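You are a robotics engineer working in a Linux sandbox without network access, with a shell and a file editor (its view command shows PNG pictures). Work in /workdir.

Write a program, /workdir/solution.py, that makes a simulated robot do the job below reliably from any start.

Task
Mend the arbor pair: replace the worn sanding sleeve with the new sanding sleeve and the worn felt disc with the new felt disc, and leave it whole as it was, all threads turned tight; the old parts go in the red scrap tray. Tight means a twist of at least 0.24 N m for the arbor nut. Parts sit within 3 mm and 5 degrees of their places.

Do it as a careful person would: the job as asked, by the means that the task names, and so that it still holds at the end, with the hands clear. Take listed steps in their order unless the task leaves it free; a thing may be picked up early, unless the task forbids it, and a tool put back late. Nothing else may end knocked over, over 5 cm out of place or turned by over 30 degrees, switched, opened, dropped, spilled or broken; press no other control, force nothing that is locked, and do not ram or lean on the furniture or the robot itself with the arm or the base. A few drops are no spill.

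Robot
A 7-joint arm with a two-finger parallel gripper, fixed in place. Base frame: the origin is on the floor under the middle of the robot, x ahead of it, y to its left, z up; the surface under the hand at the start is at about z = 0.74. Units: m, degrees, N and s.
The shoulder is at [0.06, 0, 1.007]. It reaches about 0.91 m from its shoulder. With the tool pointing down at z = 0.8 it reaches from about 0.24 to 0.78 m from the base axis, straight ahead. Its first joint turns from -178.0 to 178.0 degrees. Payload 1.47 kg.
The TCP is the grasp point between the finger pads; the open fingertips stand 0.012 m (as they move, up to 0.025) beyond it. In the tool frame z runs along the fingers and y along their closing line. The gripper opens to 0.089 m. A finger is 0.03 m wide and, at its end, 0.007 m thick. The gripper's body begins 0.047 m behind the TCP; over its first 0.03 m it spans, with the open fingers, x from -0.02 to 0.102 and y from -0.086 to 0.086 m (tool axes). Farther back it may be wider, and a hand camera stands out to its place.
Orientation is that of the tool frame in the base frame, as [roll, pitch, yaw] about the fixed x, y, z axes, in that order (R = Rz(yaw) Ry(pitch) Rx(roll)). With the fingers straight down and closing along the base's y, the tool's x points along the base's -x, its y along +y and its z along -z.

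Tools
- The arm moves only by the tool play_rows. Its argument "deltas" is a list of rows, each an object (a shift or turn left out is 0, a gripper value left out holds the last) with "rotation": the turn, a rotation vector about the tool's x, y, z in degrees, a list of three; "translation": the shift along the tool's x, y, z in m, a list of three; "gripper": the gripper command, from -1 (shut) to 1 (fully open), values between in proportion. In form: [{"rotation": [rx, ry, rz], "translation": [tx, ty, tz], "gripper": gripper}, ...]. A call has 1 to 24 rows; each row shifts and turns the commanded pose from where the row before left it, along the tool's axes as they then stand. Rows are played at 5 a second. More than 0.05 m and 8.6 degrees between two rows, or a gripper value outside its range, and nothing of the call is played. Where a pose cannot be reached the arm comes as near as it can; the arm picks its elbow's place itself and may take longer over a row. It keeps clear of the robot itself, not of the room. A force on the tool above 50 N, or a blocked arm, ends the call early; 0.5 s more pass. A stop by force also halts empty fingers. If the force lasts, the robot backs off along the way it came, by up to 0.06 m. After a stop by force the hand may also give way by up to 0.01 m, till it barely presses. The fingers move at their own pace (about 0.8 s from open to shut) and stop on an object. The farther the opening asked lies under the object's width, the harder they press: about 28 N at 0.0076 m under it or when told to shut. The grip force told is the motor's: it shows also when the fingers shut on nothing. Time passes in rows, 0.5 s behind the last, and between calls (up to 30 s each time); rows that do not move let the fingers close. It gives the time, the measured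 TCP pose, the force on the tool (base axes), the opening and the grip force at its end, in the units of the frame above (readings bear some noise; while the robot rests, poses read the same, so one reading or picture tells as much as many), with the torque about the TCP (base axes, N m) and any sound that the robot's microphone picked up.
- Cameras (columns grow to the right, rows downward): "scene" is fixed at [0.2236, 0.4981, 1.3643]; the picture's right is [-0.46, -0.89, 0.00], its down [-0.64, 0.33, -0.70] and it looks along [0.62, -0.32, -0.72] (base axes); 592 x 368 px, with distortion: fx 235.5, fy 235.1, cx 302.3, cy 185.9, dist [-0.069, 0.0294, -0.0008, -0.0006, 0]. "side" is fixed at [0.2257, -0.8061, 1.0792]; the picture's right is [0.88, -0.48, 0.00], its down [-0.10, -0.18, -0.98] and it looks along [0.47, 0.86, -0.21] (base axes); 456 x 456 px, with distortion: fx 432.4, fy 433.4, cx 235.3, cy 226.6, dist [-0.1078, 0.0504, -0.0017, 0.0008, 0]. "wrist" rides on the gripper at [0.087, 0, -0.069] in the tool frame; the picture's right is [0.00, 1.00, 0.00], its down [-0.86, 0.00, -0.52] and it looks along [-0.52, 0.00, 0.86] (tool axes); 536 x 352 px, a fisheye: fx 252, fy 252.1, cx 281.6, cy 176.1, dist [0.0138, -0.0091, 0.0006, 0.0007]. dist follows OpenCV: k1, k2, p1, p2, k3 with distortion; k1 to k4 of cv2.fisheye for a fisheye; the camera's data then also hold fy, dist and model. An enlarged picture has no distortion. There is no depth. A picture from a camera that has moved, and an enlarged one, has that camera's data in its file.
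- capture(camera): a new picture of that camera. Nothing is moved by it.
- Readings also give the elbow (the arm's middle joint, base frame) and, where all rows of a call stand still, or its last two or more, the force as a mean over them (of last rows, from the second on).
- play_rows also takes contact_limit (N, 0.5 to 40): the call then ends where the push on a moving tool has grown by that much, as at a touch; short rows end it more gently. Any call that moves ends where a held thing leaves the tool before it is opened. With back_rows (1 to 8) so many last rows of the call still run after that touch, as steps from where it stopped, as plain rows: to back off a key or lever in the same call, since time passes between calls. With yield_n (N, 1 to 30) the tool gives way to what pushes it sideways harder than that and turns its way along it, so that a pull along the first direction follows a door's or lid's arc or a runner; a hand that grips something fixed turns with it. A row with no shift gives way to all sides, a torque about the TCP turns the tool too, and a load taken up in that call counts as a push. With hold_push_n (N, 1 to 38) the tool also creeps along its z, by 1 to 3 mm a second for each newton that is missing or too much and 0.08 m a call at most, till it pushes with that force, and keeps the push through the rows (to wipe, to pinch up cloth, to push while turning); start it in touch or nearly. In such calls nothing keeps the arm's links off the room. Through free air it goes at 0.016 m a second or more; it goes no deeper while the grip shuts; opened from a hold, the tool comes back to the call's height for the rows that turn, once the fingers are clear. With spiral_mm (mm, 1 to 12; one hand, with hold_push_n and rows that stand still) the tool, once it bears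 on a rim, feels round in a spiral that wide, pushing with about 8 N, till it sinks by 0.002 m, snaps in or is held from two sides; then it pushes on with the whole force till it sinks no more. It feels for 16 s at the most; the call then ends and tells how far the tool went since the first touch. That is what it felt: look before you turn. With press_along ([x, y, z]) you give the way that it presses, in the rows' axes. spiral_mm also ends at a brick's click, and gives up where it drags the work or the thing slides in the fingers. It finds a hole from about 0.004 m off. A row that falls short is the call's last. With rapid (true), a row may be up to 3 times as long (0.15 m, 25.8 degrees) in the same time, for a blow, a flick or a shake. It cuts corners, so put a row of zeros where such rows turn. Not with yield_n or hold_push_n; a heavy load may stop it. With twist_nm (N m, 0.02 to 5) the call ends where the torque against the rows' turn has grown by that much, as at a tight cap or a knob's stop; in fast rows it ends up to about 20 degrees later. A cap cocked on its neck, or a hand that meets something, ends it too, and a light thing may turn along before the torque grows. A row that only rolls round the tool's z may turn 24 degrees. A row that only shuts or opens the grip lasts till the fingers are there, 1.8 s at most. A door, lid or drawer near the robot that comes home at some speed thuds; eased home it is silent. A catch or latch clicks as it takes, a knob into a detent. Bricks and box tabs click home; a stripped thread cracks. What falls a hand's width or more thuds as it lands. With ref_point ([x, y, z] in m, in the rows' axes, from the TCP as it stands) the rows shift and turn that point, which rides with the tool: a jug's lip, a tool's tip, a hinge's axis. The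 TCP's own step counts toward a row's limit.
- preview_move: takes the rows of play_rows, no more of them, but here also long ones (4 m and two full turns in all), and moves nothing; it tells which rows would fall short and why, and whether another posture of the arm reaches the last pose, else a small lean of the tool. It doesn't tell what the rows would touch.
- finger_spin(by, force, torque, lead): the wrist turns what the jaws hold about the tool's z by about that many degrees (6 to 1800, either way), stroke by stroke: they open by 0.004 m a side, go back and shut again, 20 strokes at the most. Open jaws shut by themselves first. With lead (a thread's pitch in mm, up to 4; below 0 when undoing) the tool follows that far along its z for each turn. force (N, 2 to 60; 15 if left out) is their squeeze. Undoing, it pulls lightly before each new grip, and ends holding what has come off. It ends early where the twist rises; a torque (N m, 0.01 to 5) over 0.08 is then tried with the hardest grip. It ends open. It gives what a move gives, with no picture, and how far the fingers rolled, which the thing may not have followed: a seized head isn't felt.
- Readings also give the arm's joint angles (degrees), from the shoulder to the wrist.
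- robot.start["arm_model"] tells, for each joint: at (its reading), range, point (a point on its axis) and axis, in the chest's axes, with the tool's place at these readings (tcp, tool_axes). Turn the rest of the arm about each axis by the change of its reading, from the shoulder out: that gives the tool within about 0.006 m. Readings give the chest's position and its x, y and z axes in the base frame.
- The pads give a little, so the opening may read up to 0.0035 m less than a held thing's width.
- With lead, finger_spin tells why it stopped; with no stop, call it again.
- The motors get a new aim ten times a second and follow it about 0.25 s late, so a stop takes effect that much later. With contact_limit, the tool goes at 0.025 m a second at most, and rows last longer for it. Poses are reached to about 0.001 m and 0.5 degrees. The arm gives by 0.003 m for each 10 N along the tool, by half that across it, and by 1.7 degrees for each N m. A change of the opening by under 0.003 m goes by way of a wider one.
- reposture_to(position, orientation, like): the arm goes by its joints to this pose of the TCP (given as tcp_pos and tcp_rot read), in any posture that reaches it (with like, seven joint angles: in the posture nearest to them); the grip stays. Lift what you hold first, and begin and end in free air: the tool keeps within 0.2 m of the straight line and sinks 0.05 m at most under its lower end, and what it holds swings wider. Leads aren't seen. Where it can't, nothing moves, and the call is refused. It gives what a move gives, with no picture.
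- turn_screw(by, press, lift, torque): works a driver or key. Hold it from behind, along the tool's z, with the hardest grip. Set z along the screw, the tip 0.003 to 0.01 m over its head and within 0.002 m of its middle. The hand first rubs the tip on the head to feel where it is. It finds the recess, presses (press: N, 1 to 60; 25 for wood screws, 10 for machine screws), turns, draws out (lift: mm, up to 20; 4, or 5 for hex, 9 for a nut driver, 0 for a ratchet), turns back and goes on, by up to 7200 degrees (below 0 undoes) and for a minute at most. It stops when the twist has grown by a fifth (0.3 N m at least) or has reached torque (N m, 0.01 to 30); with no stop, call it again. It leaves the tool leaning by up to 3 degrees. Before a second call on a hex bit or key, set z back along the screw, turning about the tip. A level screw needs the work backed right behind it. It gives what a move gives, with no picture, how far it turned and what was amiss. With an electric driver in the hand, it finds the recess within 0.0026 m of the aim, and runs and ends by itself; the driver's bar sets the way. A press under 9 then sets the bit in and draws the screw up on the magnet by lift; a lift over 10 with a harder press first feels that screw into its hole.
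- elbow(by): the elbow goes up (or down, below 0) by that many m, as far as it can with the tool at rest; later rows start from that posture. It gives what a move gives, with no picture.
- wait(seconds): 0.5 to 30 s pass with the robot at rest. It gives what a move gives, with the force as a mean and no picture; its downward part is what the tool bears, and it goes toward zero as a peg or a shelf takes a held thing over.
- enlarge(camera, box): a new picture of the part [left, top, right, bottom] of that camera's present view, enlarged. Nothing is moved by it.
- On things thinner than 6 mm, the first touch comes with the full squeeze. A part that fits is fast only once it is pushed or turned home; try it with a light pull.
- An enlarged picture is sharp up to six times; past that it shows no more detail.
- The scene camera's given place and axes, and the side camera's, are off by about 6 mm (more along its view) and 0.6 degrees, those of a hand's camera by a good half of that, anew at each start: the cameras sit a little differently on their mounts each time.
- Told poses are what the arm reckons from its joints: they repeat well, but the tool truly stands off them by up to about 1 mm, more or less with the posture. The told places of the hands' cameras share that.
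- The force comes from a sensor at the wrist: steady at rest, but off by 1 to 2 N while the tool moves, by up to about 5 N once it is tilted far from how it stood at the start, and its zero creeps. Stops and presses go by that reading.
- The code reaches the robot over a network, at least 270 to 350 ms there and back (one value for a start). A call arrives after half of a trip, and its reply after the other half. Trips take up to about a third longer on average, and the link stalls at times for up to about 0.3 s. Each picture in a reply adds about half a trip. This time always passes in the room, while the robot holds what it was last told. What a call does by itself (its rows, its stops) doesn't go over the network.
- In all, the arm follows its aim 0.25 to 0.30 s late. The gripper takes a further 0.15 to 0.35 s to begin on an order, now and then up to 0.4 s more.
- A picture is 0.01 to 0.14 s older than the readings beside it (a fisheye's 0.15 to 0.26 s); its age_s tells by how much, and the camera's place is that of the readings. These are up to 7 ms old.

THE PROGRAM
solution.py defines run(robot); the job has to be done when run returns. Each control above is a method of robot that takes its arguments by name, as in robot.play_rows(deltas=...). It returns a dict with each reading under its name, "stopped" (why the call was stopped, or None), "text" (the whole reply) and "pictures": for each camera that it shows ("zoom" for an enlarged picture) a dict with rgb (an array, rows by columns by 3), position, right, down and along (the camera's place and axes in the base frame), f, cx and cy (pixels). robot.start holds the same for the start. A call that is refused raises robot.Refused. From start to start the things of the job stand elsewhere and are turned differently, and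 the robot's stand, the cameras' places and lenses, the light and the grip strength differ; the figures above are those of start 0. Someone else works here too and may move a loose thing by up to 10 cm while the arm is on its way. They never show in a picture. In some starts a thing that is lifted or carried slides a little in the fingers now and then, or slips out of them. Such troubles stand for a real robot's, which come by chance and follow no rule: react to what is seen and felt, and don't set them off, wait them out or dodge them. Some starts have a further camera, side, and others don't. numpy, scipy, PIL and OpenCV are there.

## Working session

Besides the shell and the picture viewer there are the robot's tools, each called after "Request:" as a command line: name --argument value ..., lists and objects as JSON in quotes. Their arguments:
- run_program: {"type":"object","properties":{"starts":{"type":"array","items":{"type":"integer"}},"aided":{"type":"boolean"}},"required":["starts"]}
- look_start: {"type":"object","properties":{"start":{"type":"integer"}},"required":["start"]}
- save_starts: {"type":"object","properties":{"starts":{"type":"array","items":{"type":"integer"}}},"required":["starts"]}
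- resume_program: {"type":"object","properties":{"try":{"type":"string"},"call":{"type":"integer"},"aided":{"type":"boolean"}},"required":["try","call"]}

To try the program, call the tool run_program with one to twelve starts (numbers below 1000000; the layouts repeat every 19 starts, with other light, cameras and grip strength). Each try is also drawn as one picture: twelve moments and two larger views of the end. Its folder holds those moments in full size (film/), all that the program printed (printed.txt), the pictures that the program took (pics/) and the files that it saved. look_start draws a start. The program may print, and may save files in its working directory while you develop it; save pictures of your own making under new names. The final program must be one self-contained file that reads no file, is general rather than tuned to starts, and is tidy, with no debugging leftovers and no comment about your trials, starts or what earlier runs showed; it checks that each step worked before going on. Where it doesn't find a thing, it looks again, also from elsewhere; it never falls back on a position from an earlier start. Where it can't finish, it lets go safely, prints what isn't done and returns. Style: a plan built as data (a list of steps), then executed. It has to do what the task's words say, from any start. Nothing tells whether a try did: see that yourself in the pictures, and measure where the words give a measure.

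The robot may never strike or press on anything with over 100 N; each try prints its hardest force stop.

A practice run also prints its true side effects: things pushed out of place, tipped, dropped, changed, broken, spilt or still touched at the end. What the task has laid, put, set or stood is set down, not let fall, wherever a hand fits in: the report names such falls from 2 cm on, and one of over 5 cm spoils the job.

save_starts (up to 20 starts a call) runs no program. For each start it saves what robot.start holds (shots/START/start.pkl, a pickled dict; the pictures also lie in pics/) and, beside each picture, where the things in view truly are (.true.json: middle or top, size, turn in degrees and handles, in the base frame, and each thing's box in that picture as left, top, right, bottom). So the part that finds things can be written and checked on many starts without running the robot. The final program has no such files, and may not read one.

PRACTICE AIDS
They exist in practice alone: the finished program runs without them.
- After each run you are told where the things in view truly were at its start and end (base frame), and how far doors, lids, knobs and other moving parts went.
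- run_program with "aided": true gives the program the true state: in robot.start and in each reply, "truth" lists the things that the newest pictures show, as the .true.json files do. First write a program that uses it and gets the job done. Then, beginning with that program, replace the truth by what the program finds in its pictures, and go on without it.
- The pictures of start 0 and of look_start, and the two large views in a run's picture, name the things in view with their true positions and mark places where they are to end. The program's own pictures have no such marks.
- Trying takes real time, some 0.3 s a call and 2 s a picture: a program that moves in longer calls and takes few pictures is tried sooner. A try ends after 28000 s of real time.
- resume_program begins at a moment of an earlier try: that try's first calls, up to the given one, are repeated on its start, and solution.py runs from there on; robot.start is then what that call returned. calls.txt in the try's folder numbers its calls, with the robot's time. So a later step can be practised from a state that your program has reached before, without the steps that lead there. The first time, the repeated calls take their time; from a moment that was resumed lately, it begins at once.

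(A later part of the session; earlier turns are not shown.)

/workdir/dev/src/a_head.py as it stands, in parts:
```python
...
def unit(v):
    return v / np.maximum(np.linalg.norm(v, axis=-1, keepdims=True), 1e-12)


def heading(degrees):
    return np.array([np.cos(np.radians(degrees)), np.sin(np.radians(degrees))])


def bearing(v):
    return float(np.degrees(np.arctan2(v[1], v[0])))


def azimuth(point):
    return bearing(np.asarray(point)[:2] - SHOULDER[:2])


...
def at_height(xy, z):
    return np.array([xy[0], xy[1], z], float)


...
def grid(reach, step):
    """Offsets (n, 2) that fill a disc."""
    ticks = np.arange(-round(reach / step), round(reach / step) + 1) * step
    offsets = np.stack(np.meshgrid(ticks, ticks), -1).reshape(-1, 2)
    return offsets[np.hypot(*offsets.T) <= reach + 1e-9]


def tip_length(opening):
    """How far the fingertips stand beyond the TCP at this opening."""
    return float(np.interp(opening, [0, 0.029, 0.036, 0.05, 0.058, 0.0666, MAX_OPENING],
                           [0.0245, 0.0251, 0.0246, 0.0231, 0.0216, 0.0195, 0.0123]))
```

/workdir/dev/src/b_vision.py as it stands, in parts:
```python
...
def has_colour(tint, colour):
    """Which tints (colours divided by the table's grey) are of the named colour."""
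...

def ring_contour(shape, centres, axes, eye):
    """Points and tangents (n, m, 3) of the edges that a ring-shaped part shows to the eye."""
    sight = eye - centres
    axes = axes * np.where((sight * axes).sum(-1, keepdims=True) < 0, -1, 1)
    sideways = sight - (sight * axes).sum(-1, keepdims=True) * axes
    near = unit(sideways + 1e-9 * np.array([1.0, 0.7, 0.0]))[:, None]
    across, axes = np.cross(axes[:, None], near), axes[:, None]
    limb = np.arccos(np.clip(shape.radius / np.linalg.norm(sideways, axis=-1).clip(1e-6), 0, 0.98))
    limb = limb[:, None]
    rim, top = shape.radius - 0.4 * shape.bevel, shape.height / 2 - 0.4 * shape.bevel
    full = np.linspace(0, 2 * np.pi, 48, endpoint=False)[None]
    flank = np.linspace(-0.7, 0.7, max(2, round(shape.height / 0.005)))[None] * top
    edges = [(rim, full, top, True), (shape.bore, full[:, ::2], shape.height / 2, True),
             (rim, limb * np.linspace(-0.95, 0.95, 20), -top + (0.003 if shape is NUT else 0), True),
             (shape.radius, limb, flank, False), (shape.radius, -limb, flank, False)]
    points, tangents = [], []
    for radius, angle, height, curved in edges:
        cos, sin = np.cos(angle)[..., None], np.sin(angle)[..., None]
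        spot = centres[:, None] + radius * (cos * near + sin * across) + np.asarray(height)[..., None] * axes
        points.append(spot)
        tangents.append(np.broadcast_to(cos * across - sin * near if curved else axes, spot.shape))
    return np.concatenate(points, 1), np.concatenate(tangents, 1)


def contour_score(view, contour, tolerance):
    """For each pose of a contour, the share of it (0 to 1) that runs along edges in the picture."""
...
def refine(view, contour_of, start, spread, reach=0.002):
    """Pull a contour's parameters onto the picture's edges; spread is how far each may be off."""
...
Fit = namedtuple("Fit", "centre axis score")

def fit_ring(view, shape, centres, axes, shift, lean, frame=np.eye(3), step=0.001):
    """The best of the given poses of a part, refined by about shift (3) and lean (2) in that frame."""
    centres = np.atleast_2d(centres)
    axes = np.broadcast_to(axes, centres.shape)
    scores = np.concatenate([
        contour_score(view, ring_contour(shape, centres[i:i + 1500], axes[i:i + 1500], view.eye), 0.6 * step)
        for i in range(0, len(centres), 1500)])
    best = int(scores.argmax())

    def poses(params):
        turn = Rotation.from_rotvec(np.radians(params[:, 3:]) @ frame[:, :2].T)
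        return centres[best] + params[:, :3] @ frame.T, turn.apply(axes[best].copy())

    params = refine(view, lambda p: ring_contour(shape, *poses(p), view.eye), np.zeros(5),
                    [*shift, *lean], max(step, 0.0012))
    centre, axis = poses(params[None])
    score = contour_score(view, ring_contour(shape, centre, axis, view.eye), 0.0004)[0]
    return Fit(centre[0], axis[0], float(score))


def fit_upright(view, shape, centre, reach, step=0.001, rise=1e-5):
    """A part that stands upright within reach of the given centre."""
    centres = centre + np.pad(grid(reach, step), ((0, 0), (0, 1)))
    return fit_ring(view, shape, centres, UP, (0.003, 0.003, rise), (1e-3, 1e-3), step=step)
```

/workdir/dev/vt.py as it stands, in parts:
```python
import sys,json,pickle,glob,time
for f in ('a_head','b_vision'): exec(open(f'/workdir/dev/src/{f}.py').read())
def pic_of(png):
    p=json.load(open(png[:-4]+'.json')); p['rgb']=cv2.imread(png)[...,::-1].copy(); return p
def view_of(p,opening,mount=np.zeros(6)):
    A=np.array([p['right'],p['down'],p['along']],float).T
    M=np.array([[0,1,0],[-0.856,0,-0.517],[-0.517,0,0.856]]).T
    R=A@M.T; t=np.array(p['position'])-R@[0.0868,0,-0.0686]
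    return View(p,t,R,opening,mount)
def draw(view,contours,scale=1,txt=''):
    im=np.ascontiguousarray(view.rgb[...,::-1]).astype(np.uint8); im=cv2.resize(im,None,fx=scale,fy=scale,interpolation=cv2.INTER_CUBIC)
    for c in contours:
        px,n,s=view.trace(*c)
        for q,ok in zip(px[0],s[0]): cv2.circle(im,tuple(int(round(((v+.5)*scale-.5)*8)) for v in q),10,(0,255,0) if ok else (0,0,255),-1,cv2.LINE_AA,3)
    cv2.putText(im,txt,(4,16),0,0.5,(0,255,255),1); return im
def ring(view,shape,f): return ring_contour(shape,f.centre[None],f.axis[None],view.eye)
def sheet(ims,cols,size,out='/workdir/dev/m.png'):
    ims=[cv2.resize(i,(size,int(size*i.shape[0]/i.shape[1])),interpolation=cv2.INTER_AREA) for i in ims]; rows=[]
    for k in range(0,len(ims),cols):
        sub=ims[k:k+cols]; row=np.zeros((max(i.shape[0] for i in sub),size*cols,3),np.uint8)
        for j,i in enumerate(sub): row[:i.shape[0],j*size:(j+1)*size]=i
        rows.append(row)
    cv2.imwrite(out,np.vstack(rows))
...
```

View /workdir/dev/m.png

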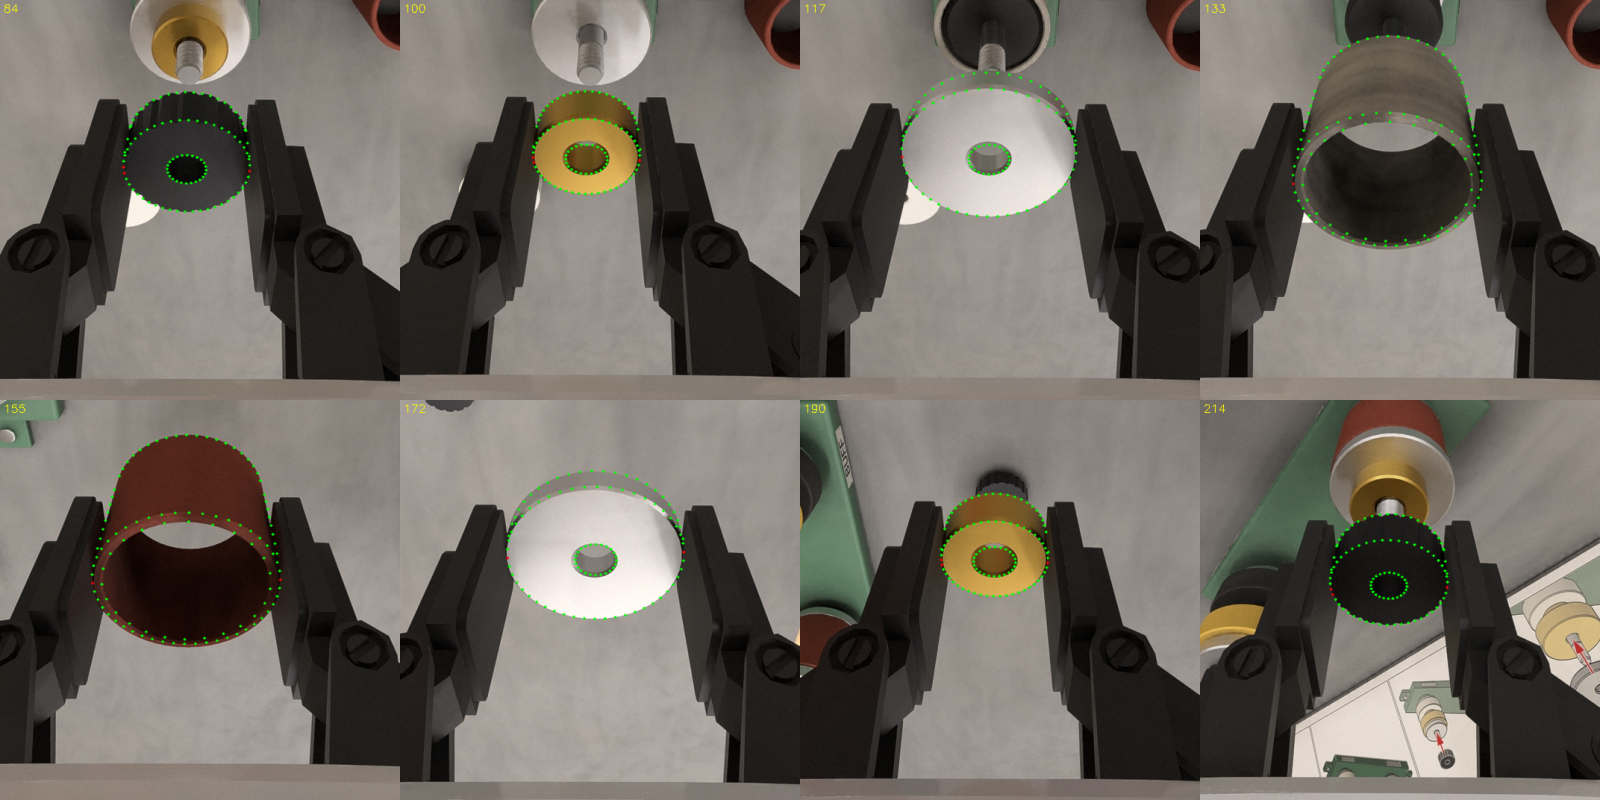

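```bash
cd /workdir && cat > dev/t2.py <<'E'
exec(open('/workdir/dev/vt.py').read())
M=np.array([-.0005,.0032,-.005,0,0,0])
def P(n): return pic_of(f'runs/006_start0/pics/{n:03d}_zoom.png')
for n in (96,100,112,117,128,133,150,155,159,168,172,177,186,190,195,203,208):
    v=view_of(P(n),.05,M); print(n,v.tcp*1000,np.degrees(v.tool[:2,2]))
ims=[]
for n,sh in [(117,FLANGE),(172,FLANGE),(177,FLANGE),(155,SLEEVE),(159,SLEEVE),(195,SPACER)]:
    v=view_of(P(n),2*sh.radius,M); z=tip_length(2*sh.radius)+sh.hold-sh.height/2
    g=grid(0.008,0.001); cs=v.tcp+np.c_[g[:,0],0*g[:,0],z+g[:,1]]@v.tool.T
    f=fit_ring(v,sh,cs,v.tool[:,2],(.003,.003,.003),(.5,4),v.tool); print(n,((f.centre-v.tcp)@v.tool-[0,0,z])*1000,np.degrees(f.axis@v.tool)[:2],round(f.score,2)); ims.append(draw(v,[ring(v,sh,f)],2,txt=str(n))[150:850,220:880])
sheet(ims[1:4:2],2,660)
E
python3 dev/t2.py; grep -E "thread|left" runs/006_start0/printed.txt | cut -c1-150
```

```text
96 [709.36  79.83 879.98] [ 0.02 -0.48]
100 [709.79  79.43 898.68] [ 0.01 -0.47]
112 [709.73  79.43 867.73] [-0.02 -0.31]
117 [709.73  79.5  898.5 ] [-0.09 -0.33]
128 [710.11  79.3  861.29] [-0.12 -0.33]
133 [709.8   79.91 900.01] [-0.04 -0.33]
150 [598.09  95.15 829.75] [-0.04 -0.3 ]
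155 [597.88  95.02 896.83] [-0.04 -0.31]
159 [709.23  79.51 853.9 ] [-0.04 -0.33]
168 [498.14 -29.93 803.01] [-0.21 -0.19]
172 [498.39 -30.5  899.75] [-0.15 -0.17]
177 [710.06  79.82 874.26] [-0.2  -0.15]
186 [ 578.56 -109.71  806.93] [ 0.01 -0.17]
190 [ 578.97 -109.43  899.91] [ 0.04 -0.19]
195 [709.14  79.3  875.95] [ 0.06 -0.17]
203 [578.85 -30.22 809.9 ] [-0.15  0.07]
208 [579.47 -30.22 900.3 ] [-0.15  0.07]
117 [-3.61 -0.4   1.41] [ 0.4  -0.11] 0.64
172 [-2.94 -0.11  1.36] [-0.67 -0.49] 0.77
177 [-3.22 -0.36  1.49] [-0.24 -0.24] 0.75
155 [-2.56 -0.49 -0.86] [-0.03 -0.07] 0.76
159 [-2.55 -0.51 -0.87] [ 0.02 -0.06] 0.75
195 [-0.36 -0.39  0.4 ] [ 2.51 -0.01] 0.78
thread sleeve t 251.3 [0.7098, 0.0797, 0.8085] [179.8, -0.1, -89.9] F [1.0, -0.7, 1.1] T [-0.01, -0.06, 0.0] w 0.049 26.6 stopped in row 13: the force
   left -0.002600000000000019
thread flange t 278.8 [0.7105, 0.0792, 0.8308] [179.8, -0.1, -90.4] F [-0.7, -0.9, 0.4] T [-0.03, 0.0, -0.01] w 0.05 28.1 stopped in row 12: the force
   left 0.00019999999999993287
thread spacer t 306.6 [0.7101, 0.0801, 0.8411] [-179.9, -0.1, -89.9] F [-0.1, -0.1, 0.5] T [0.02, -0.01, 0.0] w 0.0299 27.6 stopped in row 11: the for
   left 0.0005714285714285838
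thread nut t 335.1 [0.7101, 0.0795, 0.8611] [179.8, 0.3, 125.6] F [0.8, -0.4, -0.1] T [-0.09, 0.07, -0.01] w 0.034 28.5 stopped in row 7: the force on
   left 0.008857142857142876
```

View /workdir/dev/m.png

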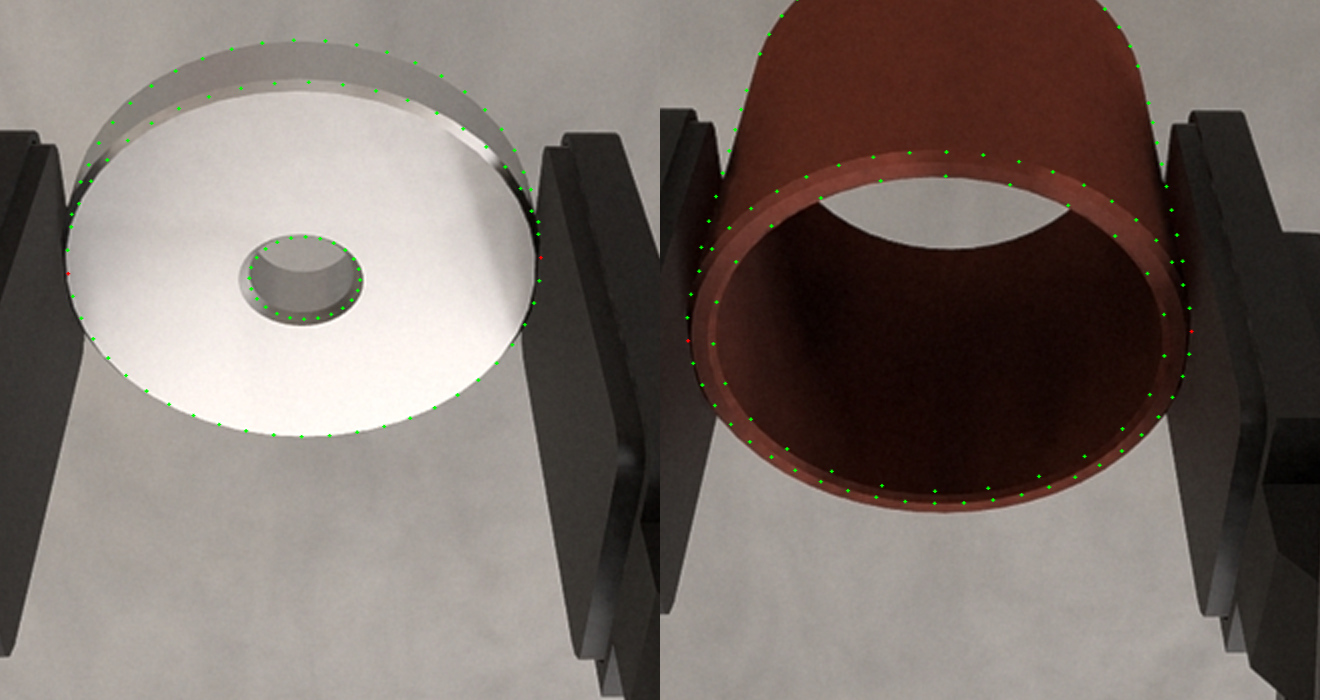

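```bash
cd /workdir/dev/src && python3 - <<'E'
s=open('b_vision.py').read()
s=s.replace('def ring_contour(shape, centres, axes, eye):','def ring_contour(shape, centres, axes, eye, squash=np.eye(3)):')
s=s.replace('''        spot = centres[:, None] + radius * (cos * near + sin * across) + np.asarray(height)[..., None] * axes
''','''        radial = radius * (cos * near + sin * across) @ squash
        spot = centres[:, None] + radial + np.asarray(height)[..., None] * axes
''')
a=s.index('def fit_ring'); b=s.index('def fit_upright')
s=s[:a]+'''def fit_ring(view, shape, centres, axes, shift, lean, frame=np.eye(3), step=0.001, squash=np.eye(3)):
    """The best of the given poses of a part, refined by about shift (3) and lean (2) in that frame."""
    def contour(at, along):
        return ring_contour(shape, at, along, view.eye, squash)

    def poses(params):
        turn = Rotation.from_rotvec(np.radians(params[:, 3:]) @ frame[:, :2].T)
        return centres[best] + params[:, :3] @ frame.T, turn.apply(axes[best])

    axes = np.broadcast_to(axes, centres.shape).copy()
    best = np.concatenate([contour_score(view, contour(centres[i:i + 1500], axes[i:i + 1500]), 0.6 * step)
                           for i in range(0, len(centres), 1500)]).argmax()
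    params = refine(view, lambda p: contour(*poses(p)), np.zeros(5), [*shift, *lean], max(step, 0.0012))
    centre, axis = poses(params[None])
    return Fit(centre[0], axis[0], float(contour_score(view, contour(centre, axis), 0.0004)[0]))


'''+s[b:]
open('b_vision.py','w').write(s)
E
cat > c_survey.py <<'E'
# ---------------------------------------------------------------------------------- the survey

Spot = namedtuple("Spot", "xy yaw score")


class Survey:
    """Wide pictures of the bench, laid onto level planes as maps of colour."""

    CELL = 0.004

    def __init__(self, views, table, grey=None):
        self.views, self.table = views, table
        x, y = np.arange(-0.1, 1.1, self.CELL), np.arange(-1.05, 0.8, self.CELL)
        self.xy = np.stack(np.meshgrid(x, y, indexing="ij"), -1)
        self.grey = self.commonest_colour() if grey is None else grey

    def plane(self, height):
        return np.dstack([self.xy, np.full(self.xy.shape[:2], self.table + height)])

    def commonest_colour(self):
        """The colour of the table: that of most of the ground within the arm's reach."""
        points = self.plane(0)[np.abs(np.linalg.norm(self.xy - SHOULDER[:2], axis=-1) - 0.52) < 0.17]
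        colours = np.vstack([rgb[seen] for rgb, seen in (view.colours(points) for view in self.views)])
        colours = colours[colours.max(1) < 1.25 * colours.min(1)]
        return np.median(colours, 0)

    def map(self, colour, height):
        """For each cell, how surely that colour lies at that height; the steepest views count most."""
        points = self.plane(height)
        total, weights = 0.0, 1e-9
        for view in self.views:
            rgb, seen = view.colours(points)
            weight = seen * unit(view.eye - points)[..., 2] ** 16
            total, weights = total + weight * has_colour(rgb / self.grey, colour), weights + weight
        return (total / weights).astype(np.float32)

    def match(self, chart, pattern, size, yaws=(0,), allowed=True):
        """Where a map best shows a pattern(u, v), which is 1 on the thing and -1 beside it."""
        ticks = np.arange(-int(size / self.CELL), int(size / self.CELL) + 1) * self.CELL
        x, y = np.meshgrid(ticks, ticks, indexing="ij")
        best = Spot(None, 0.0, -1.0)
        for yaw in yaws:
            cos, sin = heading(yaw)
            mask = pattern(cos * x + sin * y, cos * y - sin * x)
            kernel = (mask > 0) / (mask > 0).sum() - (mask < 0) / (mask < 0).sum()
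            scores = cv2.filter2D(chart, -1, kernel.astype(np.float32), borderType=cv2.BORDER_CONSTANT)
            scores = np.where(allowed, scores, -1)
            cell = np.unravel_index(scores.argmax(), scores.shape)
            if scores[cell] > best.score:
                best = Spot(self.xy[cell], float(yaw), float(scores[cell]))
        return best

    def slab(self, chart, size, allowed=True):
        def pattern(u, v):
            outside = np.maximum(np.abs(u) - size[0] / 2, np.abs(v) - size[1] / 2)
            return (outside < 0) * 1 - ((outside > 0.004) & (outside < 0.03))
        return self.match(chart, pattern, size[0] * 0.8, range(0, 180, 3), allowed)

    def within(self, xy, reach):
        return np.linalg.norm(self.xy - xy[:2], axis=-1) < reach

    def plate(self):
        """The green plate; its yaw points from the buffing arbor (by its yellow disc) to the other."""
        spot = self.slab(self.map("green", PLATE_SIZE[2]), PLATE_SIZE, self.within(SHOULDER, 0.85))
        yellow = self.map("yellow", 0.06)
        ends = [yellow[self.within(spot.xy + side * ARBOR_SPACING / 2 * heading(spot.yaw), 0.04)].mean()
                for side in (1, -1)]
        return spot._replace(yaw=spot.yaw + 180 * (ends[0] > ends[1]))

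    def tray(self, near):
        return self.slab(self.map("red", TRAY_SIZE[2] * 0.8), TRAY_SIZE, self.within(near, 0.55))

    def leaflet(self, near):
        """The middle of the leaflet's front foot; its yaw points from there to its back."""
        def pattern(u, v):
            paper = (u > 0) & (u < 0.03) & (np.abs(v) < LEAFLET_SIZE[0] / 2)
            around = (u > -0.02) & (u < 0.015) & (np.abs(v) < LEAFLET_SIZE[0] / 2 + 0.05)
            return 1 * paper - (around & ~paper)
        chart = cv2.morphologyEx(self.map("white", 0), cv2.MORPH_CLOSE, np.ones((3, 3)))
        yaws = azimuth(near) + np.arange(-60, 61, 2)
        return self.match(chart, pattern, LEAFLET_SIZE[0] * 0.65, yaws, self.within(near, 0.4))

    def ring(self, shape, colour, allowed):
        def pattern(u, v):
            outside = np.hypot(u, v) - shape.radius
            return (outside < 0) * 1 - ((outside > 0.008) & (outside < 0.03))
        return self.match(self.map(colour, shape.height * 0.6), pattern, shape.radius + 0.03, allowed=allowed)


def tray_contour(params, table):
    """Points and tangents of the tray's rim, for each (x, y, yaw)."""
    long = np.stack([*heading(params[:, 2]), 0 * params[:, 2]], -1)[:, None]
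    short = np.cross(UP, long)
    middle = np.c_[params[:, :2], np.full(len(params), table + TRAY_SIZE[2])][:, None]
    steps = np.linspace(-0.42, 0.42, 20)[None, :, None]
    points, tangents = [], []
    for along, length, out, width in ((long, TRAY_SIZE[0], short, TRAY_SIZE[1]),
                                      (short, TRAY_SIZE[1], long, TRAY_SIZE[0])):
        for side in (0.5, -0.5):
            points.append(middle + side * width * out + steps * length * along)
            tangents.append(np.broadcast_to(along, points[-1].shape))
    return np.concatenate(points, 1), np.concatenate(tangents, 1)


E
cd /workdir; sed -i "s/('a_head','b_vision')/('a_head','b_vision','c_survey')/" dev/vt.py; cat > dev/t3.py <<'E'
exec(open('/workdir/dev/vt.py').read())
ims=[]
for s in (1,3,5,15):
    d=pickle.load(open(f'runs/007_start{s}/log.pkl','rb')); T=d['T']
    views=[view_of(e['pic'],MAX_OPENING) for e in d['log'] if e['tag']=='survey']
    t=time.time(); S=Survey(views,0.74); pl=S.plate(); tr=S.tray(pl.xy); lf=S.leaflet(pl.xy)
    a=np.array(T['arbor nut0.833']['centre'][:2]); b=np.array(T['arbor nut0.827']['centre'][:2])
    print(s,S.grey,'plate',(pl.xy-(a+b)/2)*1000,pl.yaw-bearing(a-b),round(pl.score,2))
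    print('  tray',(tr.xy-T['arbor scrap']['top'][:2])*1000,tr.yaw-180-T['arbor scrap']['yaw'],round(tr.score,2))
    L=T['leaflet']; foot=np.array(L['centre'][:2])-heading(L['yaw']+90)*0.193/2
    print('  leaf',(lf.xy-foot)@np.array([heading(lf.yaw),heading(lf.yaw+90)]).T*1000,lf.yaw-90-L['yaw'],round(lf.score,2))
    for n,sh,c in SPARES.values():
        r=S.ring(sh,c,S.within(pl.xy,0.6)); print('  ',n,(r.xy-T[n]['centre'][:2])*1000,round(r.score,2))
    print('  time',time.time()-t)
    im=np.dstack([S.map('white',0),S.map('green',.016),S.map('red',.03)])*255+S.map('table',0)[...,None]*70+S.map('yellow',.06)[...,None]*[0,255,255]
    ims.append(im.clip(0,255).astype(np.uint8)[::-1,::-1].copy())
    e=[e for e in d['log'] if e['tag']=='tray'][0]; v=view_of(e['pic'],MAX_OPENING)
    p=refine(v,lambda p:tray_contour(p,0.74),[*tr.xy,tr.yaw],[.01,.01,5],0.005); print('  tray fine',(p[:2]-T['arbor scrap']['top'][:2])*1000,p[2]-180-T['arbor scrap']['yaw'],contour_score(v,tray_contour(p[None],.74),0.001))
    ims.append(draw(v,[tray_contour(p[None],.74)]))
sheet(ims,4,420)
E
python3 dev/t3.py
```

```text
1 [127.56 131.03 137.77] plate [ -4. -44.] -6.0 0.5
  tray [4. 0.] -2.0 0.97
  leaf [1.52 2.29] 1.8818118852012162 0.83
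   new sanding sleeve [  48. -665.] 0.58
   new felt disc [2. 5.] 0.92
  time 1.9874615669250488
  tray fine [3.76 1.37] 0.09210914012855653 [0.54]
3 [146.08 145.29 144.54] plate [-9.5  5.5] 0.0 0.57
  tray [1. 3.] 1.0 0.95
  leaf [ 2.19 -2.83] -0.33514294066011985 0.89
   new sanding sleeve [-206. -446.] 0.6
   new felt disc [-1. -2.] 0.94
  time 1.9589555263519287
  tray fine [-2.03  0.3 ] -0.28209186684591714 [0.81]
5 [146.94 144.23 136.94] plate [ -4. -28.] 0.0 0.5
  tray [-3.  4.] 1.0 0.99
  leaf [-2.53  8.31] 0.9216297546381327 0.77
   new sanding sleeve [525.  97.] 0.7
   new felt disc [-5.  4.] 0.9
  time 1.8196673393249512
  tray fine [0.6  4.05] -0.3343390476438657 [0.66]
15 [153.06 151.08 145.81] plate [-13.5   0.5] 1.4210854715202004e-14 0.57
  tray [-4. -1.] -1.0 0.95
  leaf [ 0.63 -2.51] 0.04247477308291536 0.84
   new sanding sleeve [-4. -6.] 0.68
   new felt disc [-4. -4.] 0.91
  time 1.7854526042938232
  tray fine [-10.45  -1.83] -0.13720932795970953 [0.71]
```

View /workdir/dev/m.png

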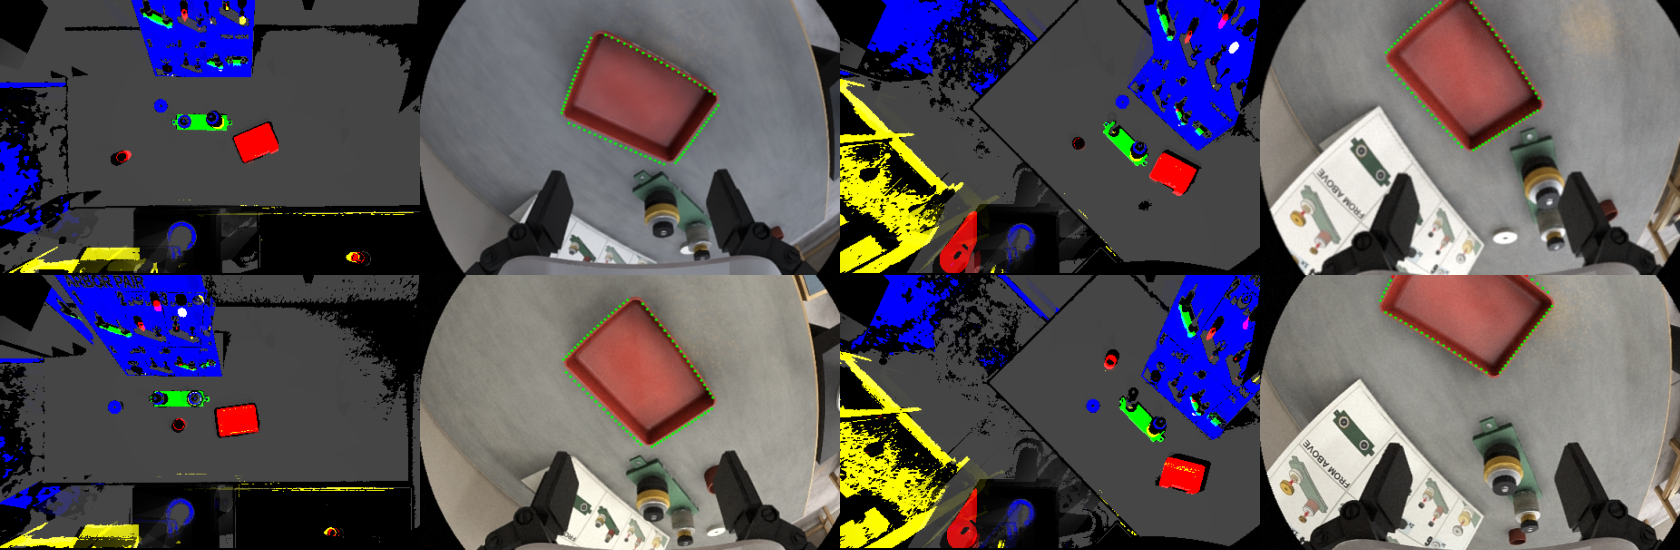

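```bash
cd /workdir; cat > dev/t4.py <<'E'
exec(open('/workdir/dev/vt.py').read())
def calibrate(obs,ztrue):
    pass
ims=[]
for s in (5,):
    d=pickle.load(open(f'runs/007_start{s}/log.pkl','rb')); T=d['T']
    a=np.array(T['arbor nut0.833']['centre']); b=np.array(T['arbor nut0.827']['centre'])
    u=unit((a-b)*[1,1,0]); w=np.cross(UP,u); c=(a+b)/2
    for e in d['log']:
        if e['tag']=='near':
            v=view_of(e['pic'],MAX_OPENING)
            U,W=np.meshgrid(np.arange(-.15,.15,.0005),np.arange(-.06,.06,.0005))
            ims.append(v.colours(at_height(c,0.756)+U[...,None]*u+W[...,None]*w)[0][...,::-1].astype(np.uint8))
    v=view_of([e for e in d['log'] if e['tag']=='survey'][0]['pic'],MAX_OPENING)
    ims.append(v.colours(at_height(c,0.756)+U[...,None]*u+W[...,None]*w)[0][...,::-1].astype(np.uint8))
    v=view_of([e for e in d['log'] if e['tag']=='tray'][0]['pic'],MAX_OPENING); t=T['arbor scrap']; u=np.r_[heading(t['yaw']),0]; w=np.cross(UP,u)
    U,W=np.meshgrid(np.arange(-.15,.15,.0005),np.arange(-.1,.1,.0005))
    ims.append(v.colours(at_height(t['top'],0.78)+U[...,None]*u+W[...,None]*w)[0][...,::-1].astype(np.uint8))
im=np.vstack(ims).copy()
for x in range(0,600,20): cv2.line(im,(x,0),(x,8 if x%100 else 20),(0,255,255)); cv2.line(im,(x,480),(x,488 if x%100 else 500),(0,255,255))
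cv2.imwrite('dev/m.png',im)
E
python3 dev/t4.py; cat > dev/t5.py <<'E'
exec(open('/workdir/dev/vt.py').read())
for s in (1,3,5,15):
    d=pickle.load(open(f'runs/007_start{s}/log.pkl','rb')); T=d['T']
    tr=[np.array(T['arbor nut0.833']['centre'])+[0,0,.0005],np.array(T['arbor nut0.827']['centre'])+[0,0,.0005]]
    rows=[];rhs=[]
    for i,e in enumerate([e for e in d['log'] if e['tag']=='cal']):
        k=int(i==5); v=view_of(e['pic'],MAX_OPENING); f=fit_upright(v,NUT,tr[k],0.012,rise=0.006)
        ray=f.centre-v.eye; W=np.eye(3)/0.0002-np.outer(unit(ray),unit(ray))*(1/0.0002-1/0.0006)
        A=np.zeros((3,10)); A[:,:3]=-v.tool; A[:,3:6]=np.cross(ray,v.tool.T).T; A[:2,6+2*k:8+2*k]=np.eye(2)
        rows.append(W@A); rhs.append(W@(f.centre-[0,0,tr[k][2]]))
    A=np.vstack(rows+[np.eye(10)[:6]/np.array([.004]*3+[.007]*3)[:,None]]); y=np.concatenate(rhs+[np.zeros(6)])
    x=np.linalg.lstsq(A,y,rcond=None)[0]; sd=np.sqrt(np.diag(np.linalg.inv(A.T@A)))
    print(s,'dt',x[:3]*1000,'dr',np.degrees(x[3:6]),'S',(x[6:8]-tr[0][:2])*1000,'B',(x[8:]-tr[1][:2])*1000,'res',(A@x-y)[:18].std().round(2))
print(sd*1000)
E
python3 dev/t5.py
```

```text
1 dt [-0.11  1.17 -3.81] dr [ 0.    0.32 -0.01] S [0.21 0.12] B [0.23 0.21] res 0.41
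3 dt [-2.28 -5.54  2.11] dr [-0.07 -0.03  0.08] S [ 0.28 -0.17] B [ 0.22 -0.39] res 0.34
5 dt [ 2.   -3.14 -1.02] dr [0.22 0.13 0.05] S [-0.5  -0.73] B [-0.57 -0.63] res 0.45
15 dt [-6.93 -1.85  2.74] dr [0.13 0.34 0.03] S [-0.85 -0.78] B [-0.95 -0.6 ] res 0.54
[0.55 0.73 0.34 3.36 3.62 6.93 0.13 0.12 0.25 0.24]
```

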